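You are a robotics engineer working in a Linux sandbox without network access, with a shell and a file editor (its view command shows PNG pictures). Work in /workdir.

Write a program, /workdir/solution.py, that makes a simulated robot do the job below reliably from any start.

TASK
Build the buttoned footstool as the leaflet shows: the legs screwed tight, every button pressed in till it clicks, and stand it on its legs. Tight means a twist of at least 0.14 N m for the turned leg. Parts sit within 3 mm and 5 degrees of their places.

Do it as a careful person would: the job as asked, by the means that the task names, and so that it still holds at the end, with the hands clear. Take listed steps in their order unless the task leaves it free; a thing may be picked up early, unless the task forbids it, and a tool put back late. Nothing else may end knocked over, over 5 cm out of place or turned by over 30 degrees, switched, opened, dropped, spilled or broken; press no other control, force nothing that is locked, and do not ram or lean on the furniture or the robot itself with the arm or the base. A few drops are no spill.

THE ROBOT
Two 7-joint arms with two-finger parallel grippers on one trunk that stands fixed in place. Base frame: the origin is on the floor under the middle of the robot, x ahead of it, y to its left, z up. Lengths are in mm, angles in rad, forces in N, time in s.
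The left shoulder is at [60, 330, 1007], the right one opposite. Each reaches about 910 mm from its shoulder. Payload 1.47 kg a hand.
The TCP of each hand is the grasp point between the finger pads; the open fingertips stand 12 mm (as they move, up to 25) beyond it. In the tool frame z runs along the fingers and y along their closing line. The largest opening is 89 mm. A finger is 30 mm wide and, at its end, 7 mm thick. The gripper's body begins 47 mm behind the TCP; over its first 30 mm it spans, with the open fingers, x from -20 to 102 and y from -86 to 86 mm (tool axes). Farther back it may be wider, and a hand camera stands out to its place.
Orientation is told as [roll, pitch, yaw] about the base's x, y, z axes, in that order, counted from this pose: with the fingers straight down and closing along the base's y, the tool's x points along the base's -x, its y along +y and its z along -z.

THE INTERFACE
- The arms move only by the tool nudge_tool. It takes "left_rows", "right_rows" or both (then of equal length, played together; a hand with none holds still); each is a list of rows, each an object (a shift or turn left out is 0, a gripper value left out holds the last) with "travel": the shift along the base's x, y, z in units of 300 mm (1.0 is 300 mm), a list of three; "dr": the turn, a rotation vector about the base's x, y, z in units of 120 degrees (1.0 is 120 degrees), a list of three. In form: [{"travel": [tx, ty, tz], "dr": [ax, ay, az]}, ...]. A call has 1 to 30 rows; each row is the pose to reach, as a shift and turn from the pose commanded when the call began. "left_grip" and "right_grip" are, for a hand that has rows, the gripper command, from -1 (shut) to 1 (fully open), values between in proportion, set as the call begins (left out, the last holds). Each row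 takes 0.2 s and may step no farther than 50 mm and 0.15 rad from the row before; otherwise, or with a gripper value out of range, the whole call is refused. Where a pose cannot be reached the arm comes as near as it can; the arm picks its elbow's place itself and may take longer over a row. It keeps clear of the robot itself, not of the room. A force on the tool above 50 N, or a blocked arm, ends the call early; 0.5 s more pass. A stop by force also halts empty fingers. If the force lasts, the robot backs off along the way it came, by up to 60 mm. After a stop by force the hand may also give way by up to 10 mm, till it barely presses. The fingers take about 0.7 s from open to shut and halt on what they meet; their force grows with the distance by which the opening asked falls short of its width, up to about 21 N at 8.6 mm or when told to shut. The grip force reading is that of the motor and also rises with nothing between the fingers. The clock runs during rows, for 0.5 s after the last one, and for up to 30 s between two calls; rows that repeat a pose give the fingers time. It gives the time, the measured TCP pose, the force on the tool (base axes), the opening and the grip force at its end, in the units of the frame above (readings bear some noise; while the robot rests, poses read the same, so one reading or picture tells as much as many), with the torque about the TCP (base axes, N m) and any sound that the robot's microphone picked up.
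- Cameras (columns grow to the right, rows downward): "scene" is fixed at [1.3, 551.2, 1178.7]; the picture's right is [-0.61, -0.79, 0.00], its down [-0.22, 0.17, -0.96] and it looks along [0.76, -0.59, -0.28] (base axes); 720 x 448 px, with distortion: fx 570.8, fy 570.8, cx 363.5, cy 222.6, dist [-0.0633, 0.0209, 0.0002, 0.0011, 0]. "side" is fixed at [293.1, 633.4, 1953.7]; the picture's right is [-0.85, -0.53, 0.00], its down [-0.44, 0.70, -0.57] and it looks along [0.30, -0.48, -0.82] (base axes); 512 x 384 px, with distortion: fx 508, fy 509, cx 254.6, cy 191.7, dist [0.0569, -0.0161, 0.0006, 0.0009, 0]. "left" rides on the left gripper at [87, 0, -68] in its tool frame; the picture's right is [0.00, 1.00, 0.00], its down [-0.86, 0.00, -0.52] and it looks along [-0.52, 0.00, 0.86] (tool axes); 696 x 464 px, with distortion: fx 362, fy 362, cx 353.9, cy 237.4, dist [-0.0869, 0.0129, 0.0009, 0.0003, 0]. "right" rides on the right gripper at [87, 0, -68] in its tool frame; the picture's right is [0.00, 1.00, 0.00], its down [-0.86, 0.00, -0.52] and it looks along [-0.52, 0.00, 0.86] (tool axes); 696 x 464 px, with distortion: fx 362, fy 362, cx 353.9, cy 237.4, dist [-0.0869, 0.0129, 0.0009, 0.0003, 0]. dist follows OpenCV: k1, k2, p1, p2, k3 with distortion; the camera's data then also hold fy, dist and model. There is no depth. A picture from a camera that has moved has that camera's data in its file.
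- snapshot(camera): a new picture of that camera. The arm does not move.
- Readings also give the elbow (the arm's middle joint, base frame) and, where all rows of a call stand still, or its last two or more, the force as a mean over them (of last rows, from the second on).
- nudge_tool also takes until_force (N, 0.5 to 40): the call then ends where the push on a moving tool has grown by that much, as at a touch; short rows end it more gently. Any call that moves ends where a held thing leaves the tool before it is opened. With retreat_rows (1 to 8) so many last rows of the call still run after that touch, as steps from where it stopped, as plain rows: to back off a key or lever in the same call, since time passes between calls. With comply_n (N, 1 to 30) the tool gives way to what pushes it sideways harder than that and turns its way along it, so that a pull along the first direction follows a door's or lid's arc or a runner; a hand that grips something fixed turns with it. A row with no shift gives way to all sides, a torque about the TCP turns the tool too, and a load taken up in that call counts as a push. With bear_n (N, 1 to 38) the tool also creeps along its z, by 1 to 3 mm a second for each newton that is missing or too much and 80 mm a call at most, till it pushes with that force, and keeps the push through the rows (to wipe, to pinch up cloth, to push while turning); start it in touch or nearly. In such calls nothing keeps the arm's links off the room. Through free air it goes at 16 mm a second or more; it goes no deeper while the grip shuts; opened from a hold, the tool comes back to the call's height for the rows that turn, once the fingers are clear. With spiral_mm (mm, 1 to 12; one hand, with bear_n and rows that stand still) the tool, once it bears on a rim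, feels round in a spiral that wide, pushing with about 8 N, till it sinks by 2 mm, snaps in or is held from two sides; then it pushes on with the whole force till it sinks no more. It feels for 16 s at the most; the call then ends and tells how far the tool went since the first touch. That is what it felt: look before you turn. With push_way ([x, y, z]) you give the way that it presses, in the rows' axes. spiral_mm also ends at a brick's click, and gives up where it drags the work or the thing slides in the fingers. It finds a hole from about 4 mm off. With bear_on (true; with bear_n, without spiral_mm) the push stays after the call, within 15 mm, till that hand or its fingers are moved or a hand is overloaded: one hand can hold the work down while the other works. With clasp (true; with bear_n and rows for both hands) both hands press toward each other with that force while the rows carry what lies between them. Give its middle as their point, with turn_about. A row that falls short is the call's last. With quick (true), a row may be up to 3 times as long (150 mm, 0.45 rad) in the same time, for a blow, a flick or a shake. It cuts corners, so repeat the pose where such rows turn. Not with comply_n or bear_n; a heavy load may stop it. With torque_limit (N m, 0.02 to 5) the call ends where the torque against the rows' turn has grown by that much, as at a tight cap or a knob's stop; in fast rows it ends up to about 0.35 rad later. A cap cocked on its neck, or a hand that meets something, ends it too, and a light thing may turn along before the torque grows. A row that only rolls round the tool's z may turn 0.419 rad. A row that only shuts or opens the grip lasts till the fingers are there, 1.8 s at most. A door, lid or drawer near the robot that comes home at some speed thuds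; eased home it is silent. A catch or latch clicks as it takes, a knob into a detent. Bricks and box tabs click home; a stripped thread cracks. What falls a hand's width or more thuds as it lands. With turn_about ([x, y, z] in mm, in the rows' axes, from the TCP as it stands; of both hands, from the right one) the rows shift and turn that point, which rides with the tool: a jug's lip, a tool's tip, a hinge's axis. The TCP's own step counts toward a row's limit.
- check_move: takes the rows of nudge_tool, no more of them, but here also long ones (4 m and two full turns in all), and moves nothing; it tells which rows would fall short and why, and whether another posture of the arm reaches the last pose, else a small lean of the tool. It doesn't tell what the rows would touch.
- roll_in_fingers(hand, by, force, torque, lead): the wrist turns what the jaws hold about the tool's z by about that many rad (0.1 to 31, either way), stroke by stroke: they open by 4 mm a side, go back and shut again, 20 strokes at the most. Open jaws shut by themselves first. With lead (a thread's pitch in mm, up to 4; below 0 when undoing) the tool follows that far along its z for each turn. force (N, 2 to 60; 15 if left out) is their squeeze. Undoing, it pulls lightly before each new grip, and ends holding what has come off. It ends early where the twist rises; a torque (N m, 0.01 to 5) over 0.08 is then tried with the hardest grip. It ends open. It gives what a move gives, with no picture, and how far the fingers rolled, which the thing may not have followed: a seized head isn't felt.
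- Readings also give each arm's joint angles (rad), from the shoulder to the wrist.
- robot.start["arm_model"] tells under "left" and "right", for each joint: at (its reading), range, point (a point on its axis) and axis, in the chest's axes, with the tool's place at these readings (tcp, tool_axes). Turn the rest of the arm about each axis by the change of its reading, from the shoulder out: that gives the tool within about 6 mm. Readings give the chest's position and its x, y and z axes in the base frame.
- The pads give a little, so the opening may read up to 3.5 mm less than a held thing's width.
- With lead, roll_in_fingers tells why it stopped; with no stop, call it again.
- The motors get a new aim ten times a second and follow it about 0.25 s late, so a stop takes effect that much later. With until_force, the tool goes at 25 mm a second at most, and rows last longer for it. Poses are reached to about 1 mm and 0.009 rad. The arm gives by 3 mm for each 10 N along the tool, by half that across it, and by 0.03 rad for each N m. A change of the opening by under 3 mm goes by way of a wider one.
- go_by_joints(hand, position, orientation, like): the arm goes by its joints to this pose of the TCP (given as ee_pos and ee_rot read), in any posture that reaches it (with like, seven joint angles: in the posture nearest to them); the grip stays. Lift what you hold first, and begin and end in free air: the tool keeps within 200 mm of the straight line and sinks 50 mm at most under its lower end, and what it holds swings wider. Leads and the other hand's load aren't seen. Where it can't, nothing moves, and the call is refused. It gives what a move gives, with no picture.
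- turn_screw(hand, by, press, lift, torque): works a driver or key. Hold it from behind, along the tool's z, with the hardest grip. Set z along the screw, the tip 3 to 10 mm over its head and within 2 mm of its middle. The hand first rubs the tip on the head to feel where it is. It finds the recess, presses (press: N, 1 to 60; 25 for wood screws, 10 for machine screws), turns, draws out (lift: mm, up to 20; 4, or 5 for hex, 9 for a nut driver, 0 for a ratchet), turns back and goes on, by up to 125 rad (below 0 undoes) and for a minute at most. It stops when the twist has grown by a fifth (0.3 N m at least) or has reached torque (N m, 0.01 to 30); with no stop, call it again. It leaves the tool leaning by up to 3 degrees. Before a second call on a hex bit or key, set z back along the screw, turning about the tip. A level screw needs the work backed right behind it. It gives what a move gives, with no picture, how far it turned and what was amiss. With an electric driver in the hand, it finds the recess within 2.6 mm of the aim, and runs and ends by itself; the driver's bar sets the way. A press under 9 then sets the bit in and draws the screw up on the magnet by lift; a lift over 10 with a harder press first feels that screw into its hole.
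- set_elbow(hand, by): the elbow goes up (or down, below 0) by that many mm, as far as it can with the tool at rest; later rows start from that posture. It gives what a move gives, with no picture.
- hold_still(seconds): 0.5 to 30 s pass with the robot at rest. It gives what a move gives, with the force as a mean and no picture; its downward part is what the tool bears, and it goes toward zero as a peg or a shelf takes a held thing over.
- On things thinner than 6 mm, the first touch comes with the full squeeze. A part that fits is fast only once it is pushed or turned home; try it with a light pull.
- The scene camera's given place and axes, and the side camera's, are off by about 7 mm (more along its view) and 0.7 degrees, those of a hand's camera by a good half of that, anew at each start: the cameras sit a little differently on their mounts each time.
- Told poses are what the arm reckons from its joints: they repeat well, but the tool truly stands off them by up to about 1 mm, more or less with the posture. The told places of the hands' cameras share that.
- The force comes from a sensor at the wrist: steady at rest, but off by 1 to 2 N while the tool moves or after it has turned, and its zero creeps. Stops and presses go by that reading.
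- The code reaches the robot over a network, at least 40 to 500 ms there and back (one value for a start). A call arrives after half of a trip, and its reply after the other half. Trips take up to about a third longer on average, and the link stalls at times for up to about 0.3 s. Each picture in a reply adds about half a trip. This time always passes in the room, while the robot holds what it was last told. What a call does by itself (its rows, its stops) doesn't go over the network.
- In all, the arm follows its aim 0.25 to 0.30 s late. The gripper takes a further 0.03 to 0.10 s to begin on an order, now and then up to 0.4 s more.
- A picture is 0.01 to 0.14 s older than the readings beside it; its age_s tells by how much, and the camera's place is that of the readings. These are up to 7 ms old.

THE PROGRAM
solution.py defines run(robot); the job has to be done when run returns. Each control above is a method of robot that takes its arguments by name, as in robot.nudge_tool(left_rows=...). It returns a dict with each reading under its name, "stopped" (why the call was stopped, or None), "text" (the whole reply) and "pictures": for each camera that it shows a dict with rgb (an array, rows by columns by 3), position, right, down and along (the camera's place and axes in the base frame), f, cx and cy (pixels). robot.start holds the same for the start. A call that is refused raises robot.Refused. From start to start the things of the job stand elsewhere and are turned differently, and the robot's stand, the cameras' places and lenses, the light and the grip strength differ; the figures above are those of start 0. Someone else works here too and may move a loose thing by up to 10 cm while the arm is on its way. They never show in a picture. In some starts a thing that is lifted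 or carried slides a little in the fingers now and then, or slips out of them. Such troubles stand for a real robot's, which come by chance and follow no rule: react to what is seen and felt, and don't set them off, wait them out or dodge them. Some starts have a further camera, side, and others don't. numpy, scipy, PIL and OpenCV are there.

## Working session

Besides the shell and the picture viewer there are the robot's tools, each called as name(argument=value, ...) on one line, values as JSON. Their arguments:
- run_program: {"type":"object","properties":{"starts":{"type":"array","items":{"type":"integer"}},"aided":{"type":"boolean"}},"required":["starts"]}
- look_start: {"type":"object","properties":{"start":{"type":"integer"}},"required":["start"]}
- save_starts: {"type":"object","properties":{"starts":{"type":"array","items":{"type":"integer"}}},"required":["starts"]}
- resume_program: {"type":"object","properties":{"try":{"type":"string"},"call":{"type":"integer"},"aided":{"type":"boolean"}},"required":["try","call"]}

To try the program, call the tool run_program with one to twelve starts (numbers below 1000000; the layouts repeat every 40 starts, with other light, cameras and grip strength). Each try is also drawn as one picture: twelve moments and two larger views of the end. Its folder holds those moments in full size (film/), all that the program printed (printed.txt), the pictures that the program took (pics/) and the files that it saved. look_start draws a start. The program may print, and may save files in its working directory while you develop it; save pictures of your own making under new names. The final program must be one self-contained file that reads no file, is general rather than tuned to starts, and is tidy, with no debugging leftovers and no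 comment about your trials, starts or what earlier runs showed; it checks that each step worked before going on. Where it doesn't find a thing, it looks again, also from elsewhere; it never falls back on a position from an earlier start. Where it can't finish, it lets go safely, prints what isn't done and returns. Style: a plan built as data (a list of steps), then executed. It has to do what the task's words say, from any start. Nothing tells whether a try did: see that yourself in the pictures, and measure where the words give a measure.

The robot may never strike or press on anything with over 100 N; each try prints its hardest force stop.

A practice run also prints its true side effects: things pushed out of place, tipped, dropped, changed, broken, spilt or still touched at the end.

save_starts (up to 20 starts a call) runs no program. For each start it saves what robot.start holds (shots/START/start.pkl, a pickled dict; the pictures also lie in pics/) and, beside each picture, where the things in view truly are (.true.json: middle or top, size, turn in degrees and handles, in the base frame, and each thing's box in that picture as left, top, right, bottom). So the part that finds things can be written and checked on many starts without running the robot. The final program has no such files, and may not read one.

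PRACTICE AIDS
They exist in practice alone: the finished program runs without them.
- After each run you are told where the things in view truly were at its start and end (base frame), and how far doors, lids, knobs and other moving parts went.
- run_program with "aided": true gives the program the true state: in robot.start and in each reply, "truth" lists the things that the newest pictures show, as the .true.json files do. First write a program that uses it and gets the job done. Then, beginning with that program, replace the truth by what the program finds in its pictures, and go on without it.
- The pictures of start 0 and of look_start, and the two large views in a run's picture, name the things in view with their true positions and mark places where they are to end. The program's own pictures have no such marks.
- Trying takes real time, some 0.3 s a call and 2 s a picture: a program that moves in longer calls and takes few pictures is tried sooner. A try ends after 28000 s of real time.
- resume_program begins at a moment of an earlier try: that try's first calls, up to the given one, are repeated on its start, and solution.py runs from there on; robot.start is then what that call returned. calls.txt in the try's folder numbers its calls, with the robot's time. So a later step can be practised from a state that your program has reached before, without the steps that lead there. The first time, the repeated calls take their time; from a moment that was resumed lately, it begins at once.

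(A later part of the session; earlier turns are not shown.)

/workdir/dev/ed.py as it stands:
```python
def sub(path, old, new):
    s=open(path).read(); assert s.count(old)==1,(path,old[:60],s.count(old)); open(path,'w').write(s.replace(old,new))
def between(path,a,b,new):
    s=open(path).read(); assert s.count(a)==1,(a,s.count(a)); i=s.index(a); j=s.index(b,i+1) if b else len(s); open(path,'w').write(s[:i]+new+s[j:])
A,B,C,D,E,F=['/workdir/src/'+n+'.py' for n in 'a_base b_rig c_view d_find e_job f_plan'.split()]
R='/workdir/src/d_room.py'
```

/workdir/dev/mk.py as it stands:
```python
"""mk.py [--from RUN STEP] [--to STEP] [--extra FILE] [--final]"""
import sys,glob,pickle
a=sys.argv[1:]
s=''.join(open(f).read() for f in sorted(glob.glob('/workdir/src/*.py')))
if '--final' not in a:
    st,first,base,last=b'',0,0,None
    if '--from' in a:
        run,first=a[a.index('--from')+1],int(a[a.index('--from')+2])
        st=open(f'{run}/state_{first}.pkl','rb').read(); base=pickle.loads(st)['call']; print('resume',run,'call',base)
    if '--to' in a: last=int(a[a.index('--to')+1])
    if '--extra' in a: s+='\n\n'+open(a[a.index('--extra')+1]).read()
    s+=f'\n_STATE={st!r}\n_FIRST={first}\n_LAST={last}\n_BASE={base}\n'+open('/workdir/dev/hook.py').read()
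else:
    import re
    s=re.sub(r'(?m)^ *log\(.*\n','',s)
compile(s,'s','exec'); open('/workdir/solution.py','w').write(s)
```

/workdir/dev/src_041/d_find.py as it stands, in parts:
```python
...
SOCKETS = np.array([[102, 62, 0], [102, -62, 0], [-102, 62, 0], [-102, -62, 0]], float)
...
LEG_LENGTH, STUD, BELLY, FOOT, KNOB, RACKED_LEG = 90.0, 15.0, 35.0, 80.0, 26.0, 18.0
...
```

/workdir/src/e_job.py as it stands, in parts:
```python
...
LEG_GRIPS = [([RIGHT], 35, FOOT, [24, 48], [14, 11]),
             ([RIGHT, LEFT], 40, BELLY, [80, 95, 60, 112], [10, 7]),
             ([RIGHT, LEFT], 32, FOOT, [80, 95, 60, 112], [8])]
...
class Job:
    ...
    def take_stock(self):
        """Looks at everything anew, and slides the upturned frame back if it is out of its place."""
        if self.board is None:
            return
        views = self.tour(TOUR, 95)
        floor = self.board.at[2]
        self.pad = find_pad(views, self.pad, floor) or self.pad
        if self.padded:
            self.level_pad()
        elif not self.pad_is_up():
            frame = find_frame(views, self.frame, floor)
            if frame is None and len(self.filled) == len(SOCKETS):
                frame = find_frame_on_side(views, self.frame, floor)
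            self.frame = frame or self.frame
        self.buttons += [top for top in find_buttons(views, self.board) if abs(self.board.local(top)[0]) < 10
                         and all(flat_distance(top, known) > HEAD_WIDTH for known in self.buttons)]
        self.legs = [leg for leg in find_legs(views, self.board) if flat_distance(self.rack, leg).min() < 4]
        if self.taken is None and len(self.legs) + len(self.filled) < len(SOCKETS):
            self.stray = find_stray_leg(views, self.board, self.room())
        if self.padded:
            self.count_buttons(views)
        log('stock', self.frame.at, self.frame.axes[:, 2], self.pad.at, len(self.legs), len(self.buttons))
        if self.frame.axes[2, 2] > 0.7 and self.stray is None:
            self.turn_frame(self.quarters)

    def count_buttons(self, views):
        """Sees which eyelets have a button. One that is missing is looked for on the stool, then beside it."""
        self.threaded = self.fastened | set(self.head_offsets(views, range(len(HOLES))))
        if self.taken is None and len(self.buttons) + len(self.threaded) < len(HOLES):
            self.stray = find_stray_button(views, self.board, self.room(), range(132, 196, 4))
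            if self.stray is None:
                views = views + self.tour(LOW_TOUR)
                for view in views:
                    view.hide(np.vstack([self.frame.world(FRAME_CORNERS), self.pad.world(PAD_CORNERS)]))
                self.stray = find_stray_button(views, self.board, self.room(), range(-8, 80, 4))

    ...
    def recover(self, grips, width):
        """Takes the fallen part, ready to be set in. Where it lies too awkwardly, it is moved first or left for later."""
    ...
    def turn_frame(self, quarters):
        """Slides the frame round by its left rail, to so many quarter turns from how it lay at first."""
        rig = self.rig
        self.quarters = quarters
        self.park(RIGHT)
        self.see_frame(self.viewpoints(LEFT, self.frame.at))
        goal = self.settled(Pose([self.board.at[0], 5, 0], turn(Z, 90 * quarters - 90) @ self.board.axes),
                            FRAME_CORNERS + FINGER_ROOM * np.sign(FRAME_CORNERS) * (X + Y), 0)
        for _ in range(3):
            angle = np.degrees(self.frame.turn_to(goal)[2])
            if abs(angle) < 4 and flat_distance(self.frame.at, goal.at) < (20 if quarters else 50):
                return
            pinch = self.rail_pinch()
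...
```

View /workdir/runs/041_start161/film.png

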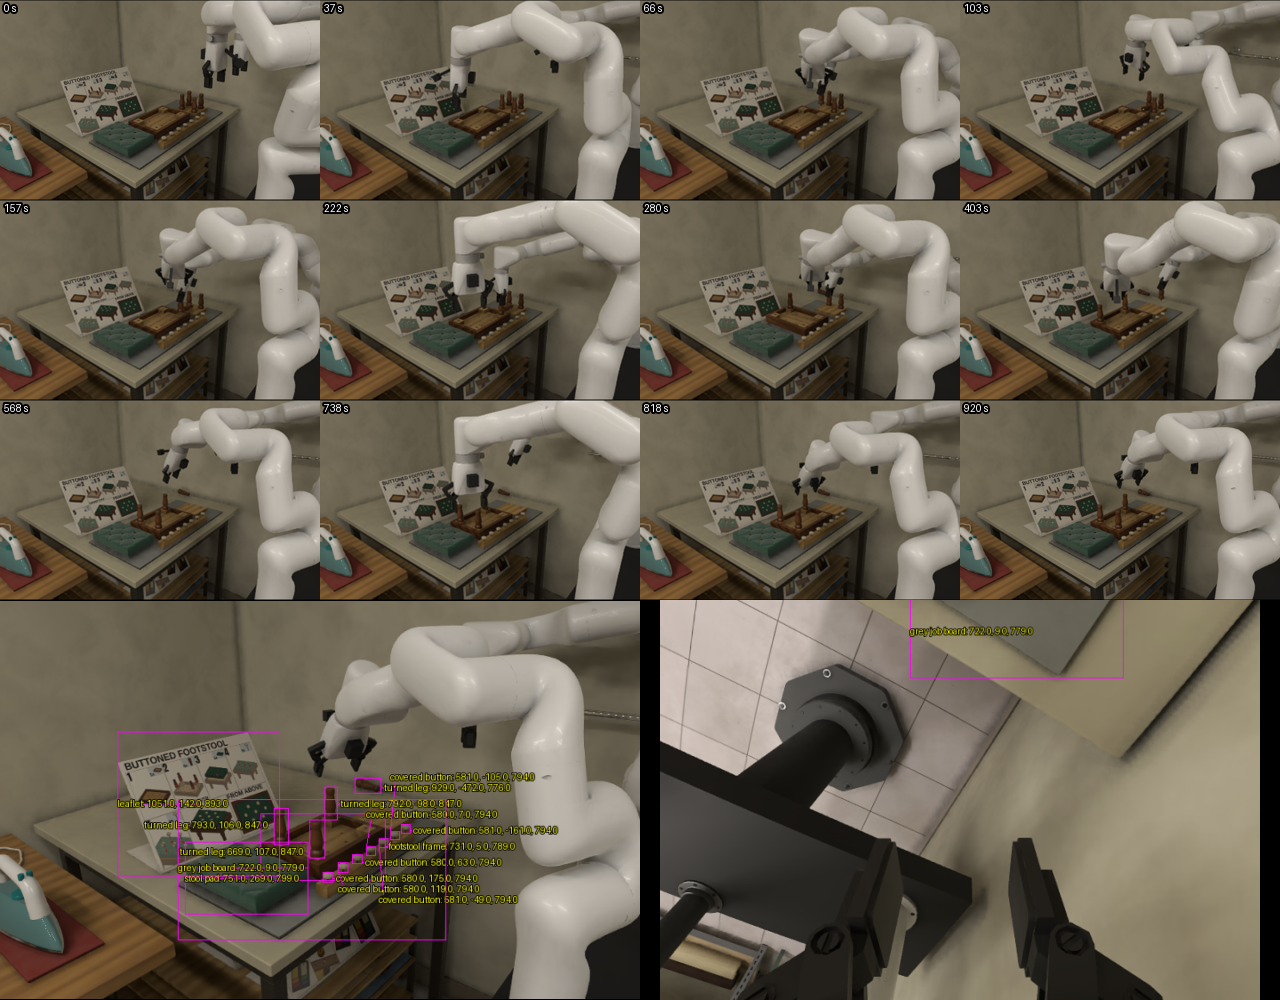

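```bash
cd /workdir && cat > /tmp/e.py <<'EOF'
exec(open('/workdir/dev/ed.py').read())
sub(E,'''        if self.taken is None and len(self.legs) + len(self.filled) < len(SOCKETS):
            self.stray = find_stray_leg''','''        if self.leg_is_missing():
            self.stray = find_stray_leg''')
sub(E,'''    def count_buttons(self, views):
''','''    def leg_is_missing(self):
        return self.taken is None and len(self.legs) + len(self.filled) < len(SOCKETS)

    def count_buttons(self, views):
''')
sub(E,'''        if self.frame.axes[2, 2] > 0.7 and self.stray is None:
            self.turn_frame(self.quarters)
''','''        if self.frame.axes[2, 2] > 0.7 and self.stray is None:
            self.slide_frame()
''')
sub(E,'''        """Slides the frame round by its left rail, to so many quarter turns from how it lay at first."""
        rig = self.rig
        self.quarters = quarters
''','''        """Turns the frame to so many quarters from how it lay at first. A fallen leg is first taken out of its way."""
        if self.leg_is_missing():
            self.take_stock()
            self.recover(LEG_GRIPS, KNOB)
        self.quarters = quarters
        self.slide_frame()

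    def slide_frame(self):
        """Slides the frame to its place by its left rail."""
        rig, quarters = self.rig, self.quarters
''')
EOF
python3 /tmp/e.py; python3 dev/mk.py
```

```text
(no output)
```

run_program(starts=[172,173,174,175,176,177,178,179,97,200,201,202], aided=true)

```text
start 172: the program ran to its end; ended at 896 s after 457 calls; force stops 0; side effects: none; picture: runs/043_start172/film.png
truly, at the start (base frame, mm): footstool frame middle [730.0, 35.0, 789.0], turned -91.0 degrees; stool pad middle [746.0, 295.0, 799.0], turned -1.0 degrees; turned leg middle [643.0, -247.0, 824.0], turned -91.0 degrees; turned leg middle [645.0, -172.0, 824.0], turned -91.0 degrees; turned leg middle [728.0, -250.0, 824.0], turned -91.0 degrees; turned leg middle [730.0, -175.0, 824.0], turned -91.0 degrees; covered button middle [572.0, 207.0, 794.0], turned -91.0 degrees; covered button middle [571.0, 151.0, 794.0], turned -91.0 degrees; covered button middle [570.0, 95.0, 794.0], turned -91.0 degrees; covered button middle [568.0, 39.0, 794.0], turned -91.0 degrees; covered button middle [567.0, -17.0, 794.0], turned -91.0 degrees; covered button middle [565.0, -73.0, 794.0], turned -91.0 degrees; covered button middle [564.0, -129.0, 794.0], turned -91.0 degrees; grey job board middle [710.0, 36.0, 779.0], turned -91.0 degrees
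truly, at the end (base frame, mm): footstool frame middle [699.0, 1.0, 879.0], turned 88.0 degrees; stool pad middle [699.0, 1.0, 903.0], turned -92.0 degrees; turned leg middle [757.0, -103.0, 821.0], turned -112.0 degrees; turned leg middle [633.0, -98.0, 821.0], turned 165.0 degrees; turned leg middle [765.0, 101.0, 821.0], turned -125.0 degrees; turned leg middle [642.0, 106.0, 821.0], turned 75.0 degrees; covered button middle [702.0, 77.0, 906.0], turned -76.0 degrees; covered button middle [699.0, 1.0, 906.0], turned -80.0 degrees; covered button middle [696.0, -75.0, 906.0], turned -83.0 degrees; covered button middle [744.0, 37.0, 906.0], turned -77.0 degrees; covered button middle [741.0, -39.0, 906.0], turned -85.0 degrees; covered button middle [658.0, 41.0, 906.0], turned -75.0 degrees; covered button middle [655.0, -35.0, 906.0], turned -80.0 degrees
The footstool is built and stands on its legs.

start 173: the program ran to its end; ended at 808 s after 437 calls; force stops 0; side effects: none; picture: runs/043_start173/film.png
truly, at the start (base frame, mm): footstool frame middle [744.0, 11.0, 789.0], turned -91.0 degrees; stool pad middle [759.0, 271.0, 799.0], turned -1.0 degrees; turned leg middle [659.0, -272.0, 824.0], turned -91.0 degrees; turned leg middle [660.0, -197.0, 824.0], turned -91.0 degrees; turned leg middle [744.0, -274.0, 824.0], turned -91.0 degrees; turned leg middle [745.0, -199.0, 824.0], turned -91.0 degrees; covered button middle [585.0, 181.0, 794.0], turned -91.0 degrees; covered button middle [584.0, 125.0, 794.0], turned -91.0 degrees; covered button middle [583.0, 69.0, 794.0], turned -91.0 degrees; covered button middle [582.0, 13.0, 794.0], turned -91.0 degrees; covered button middle [581.0, -43.0, 794.0],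 turned -91.0 degrees; covered button middle [580.0, -99.0, 794.0], turned -91.0 degrees; covered button middle [579.0, -155.0, 794.0], turned -91.0 degrees; grey job board middle [724.0, 12.0, 779.0], turned -91.0 degrees
truly, at the end (base frame, mm): footstool frame middle [715.0, -24.0, 879.0], turned 88.0 degrees; stool pad middle [716.0, -23.0, 903.0], turned -92.0 degrees; turned leg middle [773.0, -129.0, 821.0], turned -112.0 degrees; turned leg middle [649.0, -124.0, 821.0], turned 162.0 degrees; turned leg middle [781.0, 75.0, 821.0], turned -123.0 degrees; turned leg middle [657.0, 80.0, 821.0], turned 74.0 degrees; covered button middle [718.0, 52.0, 906.0], turned -77.0 degrees; covered button middle [715.0, -24.0, 906.0], turned -82.0 degrees; covered button middle [712.0, -100.0, 906.0], turned -88.0 degrees; covered button middle [759.0, 12.0, 906.0], turned -79.0 degrees; covered button middle [757.0, -64.0, 906.0], turned -87.0 degrees; covered button middle [673.0, 15.0, 906.0], turned -77.0 degrees; covered button middle [671.0, -61.0, 906.0], turned -83.0 degrees
The footstool is built and stands on its legs.

start 174: the program ran to its end; ended at 867 s after 447 calls; force stops 0; side effects: none; picture: runs/043_start174/film.png
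truly, at the start (base frame, mm): footstool frame middle [735.0, -1.0, 789.0], turned -90.0 degrees; stool pad middle [745.0, 259.0, 799.0], turned 0.0 degrees; turned leg middle [654.0, -285.0, 824.0], turned -90.0 degrees; turned leg middle [654.0, -210.0, 824.0], turned -90.0 degrees; turned leg middle [739.0, -286.0, 824.0], turned -90.0 degrees; turned leg middle [739.0, -211.0, 824.0], turned -90.0 degrees; covered button middle [573.0, 167.0, 794.0], turned -90.0 degrees; covered button middle [573.0, 111.0, 794.0], turned -90.0 degrees; covered button middle [573.0, 55.0, 794.0], turned -90.0 degrees; covered button middle [573.0, -1.0, 794.0], turned -90.0 degrees; covered button middle [573.0, -57.0, 794.0], turned -90.0 degrees; covered button middle [573.0, -113.0, 794.0], turned -90.0 degrees; covered button middle [573.0, -169.0, 794.0], turned -90.0 degrees; grey job board middle [715.0, 0.0, 779.0], turned -90.0 degrees
truly, at the end (base frame, mm): footstool frame middle [706.0, -35.0, 879.0], turned 89.0 degrees; stool pad middle [705.0, -34.0, 903.0], turned -91.0 degrees; turned leg middle [766.0, -138.0, 821.0], turned -111.0 degrees; turned leg middle [642.0, -136.0, 821.0], turned 162.0 degrees; turned leg middle [769.0, 66.0, 821.0], turned -126.0 degrees; turned leg middle [645.0, 68.0, 821.0], turned 74.0 degrees; covered button middle [707.0, 41.0, 906.0], turned -78.0 degrees; covered button middle [706.0, -35.0, 906.0], turned -84.0 degrees; covered button middle [704.0, -111.0, 906.0], turned -87.0 degrees; covered button middle [749.0, 2.0, 906.0], turned -81.0 degrees; covered button middle [748.0, -74.0, 906.0], turned -86.0 degrees; covered button middle [663.0, 4.0, 906.0], turned -78.0 degrees; covered button middle [662.0, -72.0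, 906.0], turned -82.0 degrees; grey job board middle [715.0, 0.0, 779.0], turned -90.0 degrees
The footstool is built and stands on its legs.

start 175: the program ran to its end; ended at 910 s after 446 calls; force stops 0; side effects: none; picture: runs/043_start175/film.png
truly, at the start (base frame, mm): footstool frame middle [746.0, -34.0, 789.0], turned -93.0 degrees; stool pad middle [770.0, 225.0, 799.0], turned -3.0 degrees; turned leg middle [651.0, -314.0, 824.0], turned -93.0 degrees; turned leg middle [655.0, -239.0, 824.0], turned -93.0 degrees; turned leg middle [736.0, -319.0, 824.0], turned -93.0 degrees; turned leg middle [740.0, -244.0, 824.0], turned -93.0 degrees; covered button middle [594.0, 142.0, 794.0], turned -93.0 degrees; covered button middle [591.0, 86.0, 794.0], turned -93.0 degrees; covered button middle [588.0, 30.0, 794.0], turned -93.0 degrees; covered button middle [585.0, -26.0, 794.0], turned -93.0 degrees; covered button middle [582.0, -82.0, 794.0], turned -93.0 degrees; covered button middle [579.0, -138.0, 794.0], turned -93.0 degrees; covered button middle [576.0, -194.0, 794.0], turned -93.0 degrees; grey job board middle [726.0, -33.0, 779.0], turned -93.0 degrees
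truly, at the end (base frame, mm): footstool frame middle [717.0, -65.0, 879.0], turned 85.0 degrees; stool pad middle [717.0, -64.0, 903.0], turned -95.0 degrees; turned leg middle [769.0, -172.0, 821.0], turned -117.0 degrees; turned leg middle [646.0, -161.0, 821.0], turned 159.0 degrees; turned leg middle [788.0, 31.0, 821.0], turned -129.0 degrees; turned leg middle [664.0, 42.0, 821.0], turned 72.0 degrees; covered button middle [724.0, 11.0, 906.0], turned -81.0 degrees; covered button middle [717.0, -65.0, 906.0], turned -85.0 degrees; covered button middle [710.0, -141.0, 906.0], turned -92.0 degrees; covered button middle [763.0, -31.0, 906.0], turned -84.0 degrees; covered button middle [756.0, -107.0, 906.0], turned -91.0 degrees; covered button middle [677.0, -23.0, 906.0], turned -81.0 degrees; covered button middle [670.0, -99.0, 906.0], turned -87.0 degrees; grey job board middle [727.0, -33.0, 779.0], turned -93.0 degrees
The footstool is built and stands on its legs.

start 176: the program ran to its end; ended at 999 s after 474 calls; force stops 0; side effects: none; picture: runs/043_start176/film.png
truly, at the start (base frame, mm): footstool frame middle [750.0, 8.0, 789.0], turned -91.0 degrees; stool pad middle [765.0, 268.0, 799.0], turned -1.0 degrees; turned leg middle [665.0, -275.0, 824.0], turned -91.0 degrees; turned leg middle [666.0, -200.0, 824.0], turned -91.0 degrees; turned leg middle [750.0, -277.0, 824.0], turned -91.0 degrees; turned leg middle [751.0, -202.0, 824.0], turned -91.0 degrees; covered button middle [591.0, 178.0, 794.0], turned -91.0 degrees; covered button middle [590.0, 122.0, 794.0], turned -91.0 degrees; covered button middle [589.0, 66.0, 794.0], turned -91.0 degrees; covered button middle [588.0, 10.0,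 794.0], turned -91.0 degrees; covered button middle [587.0, -46.0, 794.0], turned -91.0 degrees; covered button middle [586.0, -102.0, 794.0], turned -91.0 degrees; covered button middle [585.0, -158.0, 794.0], turned -91.0 degrees; grey job board middle [730.0, 9.0, 779.0], turned -91.0 degrees
truly, at the end (base frame, mm): footstool frame middle [721.0, -28.0, 879.0], turned 88.0 degrees; stool pad middle [722.0, -27.0, 903.0], turned -92.0 degrees; turned leg middle [780.0, -132.0, 821.0], turned -112.0 degrees; turned leg middle [656.0, -127.0, 821.0], turned 165.0 degrees; turned leg middle [787.0, 72.0, 821.0], turned -124.0 degrees; turned leg middle [663.0, 77.0, 821.0], turned 78.0 degrees; covered button middle [724.0, 48.0, 906.0], turned -74.0 degrees; covered button middle [721.0, -28.0, 906.0], turned -81.0 degrees; covered button middle [719.0, -104.0, 906.0], turned -88.0 degrees; covered button middle [766.0, 9.0, 906.0], turned -79.0 degrees; covered button middle [763.0, -67.0, 906.0], turned -86.0 degrees; covered button middle [680.0, 12.0, 906.0], turned -76.0 degrees; covered button middle [677.0, -64.0, 906.0], turned -84.0 degrees
The footstool is built and stands on its legs.

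start 177: the program ran to its end; ended at 925 s after 448 calls; force stops 0; side effects: none; picture: runs/043_start177/film.png
truly, at the start (base frame, mm): footstool frame middle [736.0, -23.0, 789.0], turned -93.0 degrees; stool pad middle [758.0, 237.0, 799.0], turned -3.0 degrees; turned leg middle [644.0, -304.0, 824.0], turned -93.0 degrees; turned leg middle [647.0, -229.0, 824.0], turned -93.0 degrees; turned leg middle [729.0, -308.0, 824.0], turned -93.0 degrees; turned leg middle [732.0, -233.0, 824.0], turned -93.0 degrees; covered button middle [582.0, 152.0, 794.0], turned -93.0 degrees; covered button middle [580.0, 96.0, 794.0], turned -93.0 degrees; covered button middle [577.0, 40.0, 794.0], turned -93.0 degrees; covered button middle [575.0, -16.0, 794.0], turned -93.0 degrees; covered button middle [572.0, -72.0, 794.0], turned -93.0 degrees; covered button middle [570.0, -128.0, 794.0], turned -93.0 degrees; covered button middle [567.0, -184.0, 794.0], turned -93.0 degrees; grey job board middle [716.0, -22.0, 779.0], turned -93.0 degrees
truly, at the end (base frame, mm): footstool frame middle [707.0, -56.0, 879.0], turned 87.0 degrees; stool pad middle [707.0, -55.0, 903.0], turned -93.0 degrees; turned leg middle [763.0, -161.0, 821.0], turned -111.0 degrees; turned leg middle [639.0, -154.0, 821.0], turned 159.0 degrees; turned leg middle [775.0, 43.0, 821.0], turned -128.0 degrees; turned leg middle [651.0, 49.0, 821.0], turned 72.0 degrees; covered button middle [711.0, 20.0, 906.0], turned -79.0 degrees; covered button middle [707.0, -56.0, 906.0], turned -83.0 degrees; covered button middle [703.0, -132.0, 906.0], turned -94.0 degrees; covered button middle [752.0, -20.0, 906.0], turned -83.0 degrees; covered button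 middle [748.0, -96.0, 906.0], turned -90.0 degrees; covered button middle [666.0, -15.0, 906.0], turned -78.0 degrees; covered button middle [662.0, -91.0, 906.0], turned -85.0 degrees; grey job board middle [717.0, -22.0, 779.0], turned -93.0 degrees
The footstool is built and stands on its legs.

start 178: the program ran to its end; ended at 1038 s after 436 calls; force stops 0; side effects: none; picture: runs/043_start178/film.png
truly, at the start (base frame, mm): footstool frame middle [752.0, -14.0, 789.0], turned -90.0 degrees; stool pad middle [763.0, 246.0, 799.0], turned 0.0 degrees; turned leg middle [670.0, -299.0, 824.0], turned -90.0 degrees; turned leg middle [671.0, -224.0, 824.0], turned -90.0 degrees; turned leg middle [755.0, -299.0, 824.0], turned -90.0 degrees; turned leg middle [756.0, -224.0, 824.0], turned -90.0 degrees; covered button middle [591.0, 154.0, 794.0], turned -90.0 degrees; covered button middle [591.0, 98.0, 794.0], turned -90.0 degrees; covered button middle [591.0, 42.0, 794.0], turned -90.0 degrees; covered button middle [590.0, -14.0, 794.0], turned -90.0 degrees; covered button middle [590.0, -70.0, 794.0], turned -90.0 degrees; covered button middle [590.0, -126.0, 794.0], turned -90.0 degrees; covered button middle [589.0, -182.0, 794.0], turned -90.0 degrees
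truly, at the end (base frame, mm): footstool frame middle [723.0, -50.0, 879.0], turned 89.0 degrees; stool pad middle [723.0, -50.0, 903.0], turned -90.0 degrees; turned leg middle [784.0, -153.0, 821.0], turned -107.0 degrees; turned leg middle [660.0, -151.0, 821.0], turned 166.0 degrees; turned leg middle [787.0, 51.0, 821.0], turned -122.0 degrees; turned leg middle [663.0, 52.0, 821.0], turned 79.0 degrees; covered button middle [724.0, 26.0, 906.0], turned -74.0 degrees; covered button middle [723.0, -50.0, 906.0], turned -86.0 degrees; covered button middle [723.0, -126.0, 906.0], turned -91.0 degrees; covered button middle [767.0, -13.0, 906.0], turned -83.0 degrees; covered button middle [766.0, -89.0, 906.0], turned -90.0 degrees; covered button middle [681.0, -12.0, 906.0], turned -78.0 degrees; covered button middle [680.0, -88.0, 906.0], turned -83.0 degrees; grey job board middle [732.0, -14.0, 779.0], turned -90.0 degrees
The footstool is built and stands on its legs.

start 179: the program ran to its end; ended at 916 s after 450 calls; force stops 0; side effects: none; picture: runs/043_start179/film.png
truly, at the start (base frame, mm): footstool frame middle [729.0, -6.0, 789.0], turned -88.0 degrees; stool pad middle [730.0, 254.0, 799.0], turned 2.0 degrees; turned leg middle [660.0, -294.0, 824.0], turned -88.0 degrees; turned leg middle [657.0, -219.0, 824.0], turned -88.0 degrees; turned leg middle [745.0, -291.0, 824.0], turned -88.0 degrees; turned leg middle [742.0, -216.0, 824.0], turned -88.0 degrees; covered button middle [562.0, 155.0, 794.0], turned -88.0 degrees; covered button middle [564.0, 99.0, 794.0], turned -88.0 degrees; covered button middle [566.0, 43.0, 794.0], turned -88.0 degrees; covered button middle [568.0, -13.0, 794.0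], turned -88.0 degrees; covered button middle [570.0, -69.0, 794.0], turned -88.0 degrees; covered button middle [572.0, -125.0, 794.0], turned -88.0 degrees; covered button middle [574.0, -181.0, 794.0], turned -88.0 degrees; grey job board middle [709.0, -7.0, 779.0], turned -88.0 degrees
truly, at the end (base frame, mm): footstool frame middle [701.0, -43.0, 879.0], turned 91.0 degrees; stool pad middle [701.0, -42.0, 903.0], turned -89.0 degrees; turned leg middle [765.0, -144.0, 821.0], turned -107.0 degrees; turned leg middle [641.0, -146.0, 821.0], turned 166.0 degrees; turned leg middle [761.0, 60.0, 821.0], turned -123.0 degrees; turned leg middle [637.0, 57.0, 821.0], turned 78.0 degrees; covered button middle [700.0, 33.0, 906.0], turned -77.0 degrees; covered button middle [701.0, -43.0, 906.0], turned -82.0 degrees; covered button middle [703.0, -119.0, 906.0], turned -91.0 degrees; covered button middle [743.0, -4.0, 906.0], turned -81.0 degrees; covered button middle [745.0, -80.0, 906.0], turned -90.0 degrees; covered button middle [657.0, -6.0, 906.0], turned -79.0 degrees; covered button middle [659.0, -82.0, 906.0], turned -84.0 degrees; grey job board middle [709.0, -7.0, 779.0], turned -88.0 degrees
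The footstool is built and stands on its legs.

start 97: the program ran to its end; ended at 825 s after 445 calls; force stops 0; side effects: none; picture: runs/043_start97/film.png
truly, at the start (base frame, mm): footstool frame middle [736.0, -23.0, 789.0], turned -93.0 degrees; stool pad middle [758.0, 236.0, 799.0], turned -3.0 degrees; turned leg middle [644.0, -304.0, 824.0], turned -93.0 degrees; turned leg middle [647.0, -229.0, 824.0], turned -93.0 degrees; turned leg middle [729.0, -308.0, 824.0], turned -93.0 degrees; turned leg middle [732.0, -233.0, 824.0], turned -93.0 degrees; covered button middle [582.0, 151.0, 794.0], turned -93.0 degrees; covered button middle [580.0, 95.0, 794.0], turned -93.0 degrees; covered button middle [577.0, 39.0, 794.0], turned -93.0 degrees; covered button middle [575.0, -16.0, 794.0], turned -93.0 degrees; covered button middle [572.0, -72.0, 794.0], turned -93.0 degrees; covered button middle [570.0, -128.0, 794.0], turned -93.0 degrees; covered button middle [567.0, -184.0, 794.0], turned -93.0 degrees
truly, at the end (base frame, mm): footstool frame middle [707.0, -57.0, 879.0], turned 86.0 degrees; stool pad middle [706.0, -56.0, 903.0], turned -94.0 degrees; turned leg middle [761.0, -164.0, 821.0], turned -114.0 degrees; turned leg middle [637.0, -154.0, 821.0], turned 160.0 degrees; turned leg middle [776.0, 40.0, 821.0], turned -128.0 degrees; turned leg middle [652.0, 49.0, 821.0], turned 69.0 degrees; covered button middle [712.0, 19.0, 906.0], turned -77.0 degrees; covered button middle [707.0, -57.0, 906.0], turned -81.0 degrees; covered button middle [701.0, -133.0, 906.0], turned -91.0 degrees; covered button middle [752.0, -23.0, 906.0], turned -84.0 degrees; covered button middle [747.0, -98.0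, 906.0], turned -88.0 degrees; covered button middle [667.0, -16.0, 906.0], turned -75.0 degrees; covered button middle [661.0, -92.0, 906.0], turned -84.0 degrees; grey job board middle [717.0, -22.0, 779.0], turned -93.0 degrees
The footstool is built and stands on its legs.

start 200: the program ran to its end; ended at 845 s after 435 calls; force stops 0; side effects: none; picture: runs/043_start200/film.png
truly, at the start (base frame, mm): footstool frame middle [742.0, 25.0, 789.0], turned -91.0 degrees; stool pad middle [755.0, 285.0, 799.0], turned -1.0 degrees; turned leg middle [658.0, -259.0, 824.0], turned -91.0 degrees; turned leg middle [659.0, -184.0, 824.0], turned -91.0 degrees; turned leg middle [743.0, -260.0, 824.0], turned -91.0 degrees; turned leg middle [744.0, -185.0, 824.0], turned -91.0 degrees; covered button middle [582.0, 194.0, 794.0], turned -91.0 degrees; covered button middle [581.0, 138.0, 794.0], turned -91.0 degrees; covered button middle [581.0, 82.0, 794.0], turned -91.0 degrees; covered button middle [580.0, 26.0, 794.0], turned -91.0 degrees; covered button middle [579.0, -30.0, 794.0], turned -91.0 degrees; covered button middle [578.0, -86.0, 794.0], turned -91.0 degrees; covered button middle [578.0, -142.0, 794.0], turned -91.0 degrees
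truly, at the end (base frame, mm): footstool frame middle [711.0, -10.0, 879.0], turned 88.0 degrees; stool pad middle [712.0, -9.0, 903.0], turned -92.0 degrees; turned leg middle [769.0, -115.0, 821.0], turned -110.0 degrees; turned leg middle [645.0, -110.0, 821.0], turned 163.0 degrees; turned leg middle [777.0, 89.0, 821.0], turned -125.0 degrees; turned leg middle [653.0, 94.0, 821.0], turned 75.0 degrees; covered button middle [714.0, 66.0, 906.0], turned -76.0 degrees; covered button middle [711.0, -10.0, 906.0], turned -81.0 degrees; covered button middle [708.0, -86.0, 906.0], turned -87.0 degrees; covered button middle [755.0, 26.0, 906.0], turned -77.0 degrees; covered button middle [753.0, -50.0, 906.0], turned -86.0 degrees; covered button middle [670.0, 29.0, 906.0], turned -79.0 degrees; covered button middle [667.0, -47.0, 906.0], turned -82.0 degrees
The footstool is built and stands on its legs.

start 201: the program ran to its end; ended at 912 s after 442 calls; force stops 0; side effects: none; picture: runs/043_start201/film.png
truly, at the start (base frame, mm): footstool frame middle [742.0, 8.0, 789.0], turned -90.0 degrees; stool pad middle [751.0, 268.0, 799.0], turned 0.0 degrees; turned leg middle [663.0, -277.0, 824.0], turned -90.0 degrees; turned leg middle [662.0, -202.0, 824.0], turned -90.0 degrees; turned leg middle [748.0, -277.0, 824.0], turned -90.0 degrees; turned leg middle [747.0, -202.0, 824.0], turned -90.0 degrees; covered button middle [580.0, 175.0, 794.0], turned -90.0 degrees; covered button middle [580.0, 119.0, 794.0], turned -90.0 degrees; covered button middle [580.0, 63.0, 794.0], turned -90.0 degrees; covered button middle [580.0, 7.0, 794.0], turned -90.0 degrees; covered button middle [580.0, -49.0, 794.0],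 turned -90.0 degrees; covered button middle [581.0, -105.0, 794.0], turned -90.0 degrees; covered button middle [581.0, -161.0, 794.0], turned -90.0 degrees; grey job board middle [722.0, 8.0, 779.0], turned -90.0 degrees
truly, at the end (base frame, mm): footstool frame middle [716.0, -24.0, 879.0], turned 87.0 degrees; stool pad middle [717.0, -23.0, 903.0], turned -93.0 degrees; turned leg middle [774.0, -129.0, 821.0], turned -112.0 degrees; turned leg middle [650.0, -123.0, 821.0], turned 162.0 degrees; turned leg middle [782.0, 75.0, 821.0], turned -127.0 degrees; turned leg middle [659.0, 80.0, 821.0], turned 72.0 degrees; covered button middle [719.0, 52.0, 906.0], turned -76.0 degrees; covered button middle [716.0, -24.0, 906.0], turned -80.0 degrees; covered button middle [713.0, -100.0, 906.0], turned -87.0 degrees; covered button middle [761.0, 12.0, 906.0], turned -73.0 degrees; covered button middle [757.0, -64.0, 906.0], turned -78.0 degrees; covered button middle [675.0, 16.0, 906.0], turned -79.0 degrees; covered button middle [671.0, -60.0, 906.0], turned -80.0 degrees
The footstool is built and stands on its legs.

start 202: the program ran to its end; ended at 866 s after 449 calls; force stops 0; side effects: none; picture: runs/043_start202/film.png
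truly, at the start (base frame, mm): footstool frame middle [723.0, -15.0, 789.0], turned -89.0 degrees; stool pad middle [729.0, 245.0, 799.0], turned 1.0 degrees; turned leg middle [648.0, -301.0, 824.0], turned -89.0 degrees; turned leg middle [647.0, -226.0, 824.0], turned -89.0 degrees; turned leg middle [733.0, -300.0, 824.0], turned -89.0 degrees; turned leg middle [732.0, -225.0, 824.0], turned -89.0 degrees; covered button middle [559.0, 149.0, 794.0], turned -89.0 degrees; covered button middle [560.0, 93.0, 794.0], turned -89.0 degrees; covered button middle [561.0, 37.0, 794.0], turned -89.0 degrees; covered button middle [561.0, -19.0, 794.0], turned -89.0 degrees; covered button middle [562.0, -75.0, 794.0], turned -89.0 degrees; covered button middle [563.0, -131.0, 794.0], turned -89.0 degrees; covered button middle [564.0, -187.0, 794.0], turned -89.0 degrees; grey job board middle [703.0, -16.0, 779.0], turned -89.0 degrees
truly, at the end (base frame, mm): footstool frame middle [697.0, -51.0, 879.0], turned 89.0 degrees; stool pad middle [698.0, -50.0, 903.0], turned -91.0 degrees; turned leg middle [758.0, -154.0, 821.0], turned -108.0 degrees; turned leg middle [634.0, -152.0, 821.0], turned 161.0 degrees; turned leg middle [761.0, 50.0, 821.0], turned -125.0 degrees; turned leg middle [637.0, 52.0, 821.0], turned 75.0 degrees; covered button middle [699.0, 25.0, 906.0], turned -76.0 degrees; covered button middle [697.0, -51.0, 906.0], turned -84.0 degrees; covered button middle [696.0, -127.0, 906.0], turned -91.0 degrees; covered button middle [741.0, -13.0, 906.0], turned -83.0 degrees; covered button middle [740.0, -89.0, 906.0], turned -89.0 degrees; covered button middle [655.0, -12.0, 906.0], turned -78.0 degrees; covered button middle [654.0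, -88.0, 906.0], turned -84.0 degrees; grey job board middle [703.0, -15.0, 779.0], turned -89.0 degrees
The footstool is built and stands on its legs.
```

```bash
cd /workdir; cp -r src dev/src_043; grep -h "^      !" runs/043_*/log.txt | sed 's/[0-9.]\+/N/g' | sort | uniq -c | sort -rn | cut -c1-330 | head -20; cat > dev/lint.py <<'EOF'
import ast,re,collections
src=open('/workdir/solution.py').read(); t=ast.parse(src)
loads=collections.Counter(n.id for n in ast.walk(t) if isinstance(n,ast.Name) and isinstance(n.ctx,ast.Load))
attrs=collections.Counter(n.attr for n in ast.walk(t) if isinstance(n,ast.Attribute) and isinstance(n.ctx,ast.Load))
for n in ast.walk(t):
    if isinstance(n,(ast.FunctionDef,ast.ClassDef)) and not n.name.startswith('__') and not loads[n.name] and not attrs[n.name]: print('unused def',n.name)
    if isinstance(n,ast.Attribute) and isinstance(n.ctx,ast.Store) and not attrs[n.attr]: print('unused attr',n.attr)
    if isinstance(n,ast.alias) and not loads[n.asname or n.name]: print('unused import',n.name)
    if isinstance(n,ast.FunctionDef):
        l={m.id for m in ast.walk(n) if isinstance(m,ast.Name) and isinstance(m.ctx,ast.Load)}
        for m in ast.walk(n):
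            if isinstance(m,ast.Name) and isinstance(m.ctx,ast.Store) and m.id not in l and m.id!='_': print('unused var',n.name,m.id)
            if isinstance(m,ast.arg) and m.arg not in l and m.arg!='self': print('unused arg',n.name,m.arg)
for n in t.body:
    if isinstance(n,ast.Assign):
        for m in ast.walk(n.targets[0]):
            if isinstance(m,ast.Name) and not loads[m.id]: print('unused const',m.id)
import builtins,symtable
def walk(s):
    for c in s.get_children():
        for y in c.get_symbols():
            if y.is_global() and y.get_name() not in top and not hasattr(builtins,y.get_name()): print('undefined',c.get_name(),y.get_name())
        walk(c)
st=symtable.symtable(src,'s','exec'); top={y.get_name() for y in st.get_symbols() if y.is_assigned() or y.is_imported() or y.is_namespace()}; walk(st)
L=src.split('\n'); print(len(L),'lines; >120:',sum(len(l)>120 for l in L),'max',max(map(len,L)))
EOF
python3 dev/mk.py --final; python3 dev/lint.py; awk 'length>120 {print FILENAME":"FNR": "$0}' src/*.py | grep -v "log("
```

```text
     80       ! heard: snap | stopped in row N (right hand): touch
     48       ! fingers rolled: N | strokes: N | stopped: the twist at the wrist rose to the torque asked for
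     36       ! stopped in row N (left hand): touch
     21       ! stopped in row N (right hand): touch
      4       ! heard: snap
unused def wrap
unused def run
1870 lines; >120: 33 max 132
src/b_rig.py:94:         return Pose(self.reply[hand + "_ee_pos"], Rot.from_euler("xyz", self.reply[hand + "_ee_rot"]).as_matrix() @ DOWN)
src/b_rig.py:128:         """Goes through free air by the joints, so that the elbow ends where it is meant to; if refused, in shorter hops."""
src/c_view.py:94:         return centres[1:][(area >= 5) & (area > 0.5 * w * h) & (np.maximum(w, h) < np.minimum(26, 2.6 * np.minimum(w, h)))]
src/c_view.py:100:         return centres[1:][(area >= 40) & (area > 0.55 * w * h) & (np.maximum(w, h) < np.minimum(80, 2 * np.minimum(w, h)))]
src/c_view.py:142:             cv2.fillConvexPoly(mask, cv2.convexHull(np.round((piece - corner) * zoom * 16).astype(np.int32)), 1, shift=4)
src/d_find.py:17: STOOL_CORNERS = np.vstack([FRAME_CORNERS] + [SOCKETS + [0, y, z] for y, z in ((13, 86), (-13, 86), (10, 90), (-10, 90))])
src/d_find.py:50:                 best, found = score, Pose(np.array([middle.real, middle.imag, -1]) / abs(scale), turn(Z, np.angle(scale, True)))
src/d_find.py:254:                     if pattern and pattern.at[2] > floor and view.sample(view.cloth(), pattern.world([SOCKETS])).sum() >= 2]
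src/d_find.py:271:         inner, outer, beside = ([view.sample(wood, pose.world(ring) + shifts[:, None]) for ring in pair] for pair in rings)
src/d_find.py:272:         score = (inner[0] + outer[0] - np.minimum(*beside)).mean(1) - (np.linalg.norm(shifts, axis=1) + abs(angle)) / 1000
src/d_room.py:20:         finger = [(0, tip - 37), (0, tip), (7, tip), (7, tip - 7), (14, tip - 9), (16, tip - 37), (24, tip - 42), (50, -45)]
src/d_room.py:24:         lines += [[(x, y, z) for x, z in ((-55, -260), (-55, -80), (-25, -47), (102, -47), (102, -90))] for y in (-18, 18)]
src/d_room.py:80:     fits = [fit(leg, 4) for leg, _ in sorted(fits, key=lambda one: -one[1])[:3] if room.clearance(leg.world(BELLY * Z)) > 6]
src/d_room.py:131:             button, share = max((fit(head, way, reach) for way in [*ways, *stem_ways(views, head, room)]), key=lambda one: one[1])
src/e_job.py:125:         middles = self.frame.world(np.r_[np.eye(3)[:2], -np.eye(3)[:2]] * [HALF_LENGTH - RAIL / 2, HALF_WIDTH - RAIL / 2, 0])
src/e_job.py:249:         """Brings a hand to the roomiest and steepest of some poses, the earlier the better. Tells which hand, if any."""
src/e_job.py:278:         spots = sorted(self.frame.world([[x, y, 16 - DECK_DEPTH] for x in range(-60, 61, 15) for y in range(-45, 46, 15)]),
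src/e_job.py:282:         legs = [leg for leg in legs if room.clearance(leg.world([[0, y, z] for y in (12, -12) for z in (-STUD, FOOT)])).min() > 12]
src/e_job.py:287:         """Poses in which a button can lie on the pad, between the eyelets: pointing away from the right arm, and others."""
src/e_job.py:290:             gaps = flat_distance(points[:, None], HOLES) - [16 * (index in self.threaded) for index in range(len(HOLES))]
src/e_job.py:325:         """Takes the fallen part, ready to be set in. Where it lies too awkwardly, it is moved first or left for later."""
src/e_job.py:430:         watches = [Pose(socket + 55 * Z, tool_axes(32, way - side, 0)) @ Pose([35, 0, -225]) for side in (85, 70, 55, 40)]
src/e_job.py:535:             path = [self.settled(first.swung(first.at, Z, share * angle) + share ** 3 * (goal.at - first.at), corners, 1.5)
src/e_job.py:551:         path = [self.settled(self.frame.swung(middle, self.frame.axes[:, 0], -angle * share) + share * slide, STOOL_CORNERS, 4)
src/e_job.py:575:         grips = {hand: Pose([side * (HALF_LENGTH - 3), 0, -THICKNESS / 2], turn(X, 90) @ tool_axes(45, 90 + side * 90, 0))
src/e_job.py:611:         return same_way(self.frame @ Pose((RECESS - THICKNESS - PAD_THICKNESS) * Z, turn(X, 180)), Pose(Z, turn(Z, -90)))
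src/e_job.py:641:         spots = [(half * (out + share * np.cross(Z, out)), out, abs(share)) for out in (X, Y, -X, -Y) for share in (0, 0.6, -0.6)]
src/e_job.py:642:         for spot, out, _ in sorted(spots, key=lambda one: 2.5 * one[2] - excess(*one[:2]) - 0.2 * self.pad.world(half * one[1])[2]):
src/e_job.py:660:         """The pose from which a finger can hook the pad's near end. A fallen pad is first pushed back toward its place."""
src/e_job.py:698:         """Swings the pad nearly level over its own place, so that it never hangs steeply from a height; then over the stool."""
src/e_job.py:702:         for share, veer, slope, height in ((0.3, -10, 52, 30), (0.6, -18, 42, 60), (0.9, -19, 29, 112), (1, -22, 14, 176)):
src/e_job.py:712:         pad = fit_marks(view, tool @ held, EYELETS, search=18, free=True) or find_pad([view], tool @ held, self.board.at[2])
src/e_job.py:741:             if all(seat.local(self.pad.world(TOE + side * PAD_WIDTH / 2 * Y))[2] - TOE[2] < RECESS - 5 for side in (1, -1)):
```

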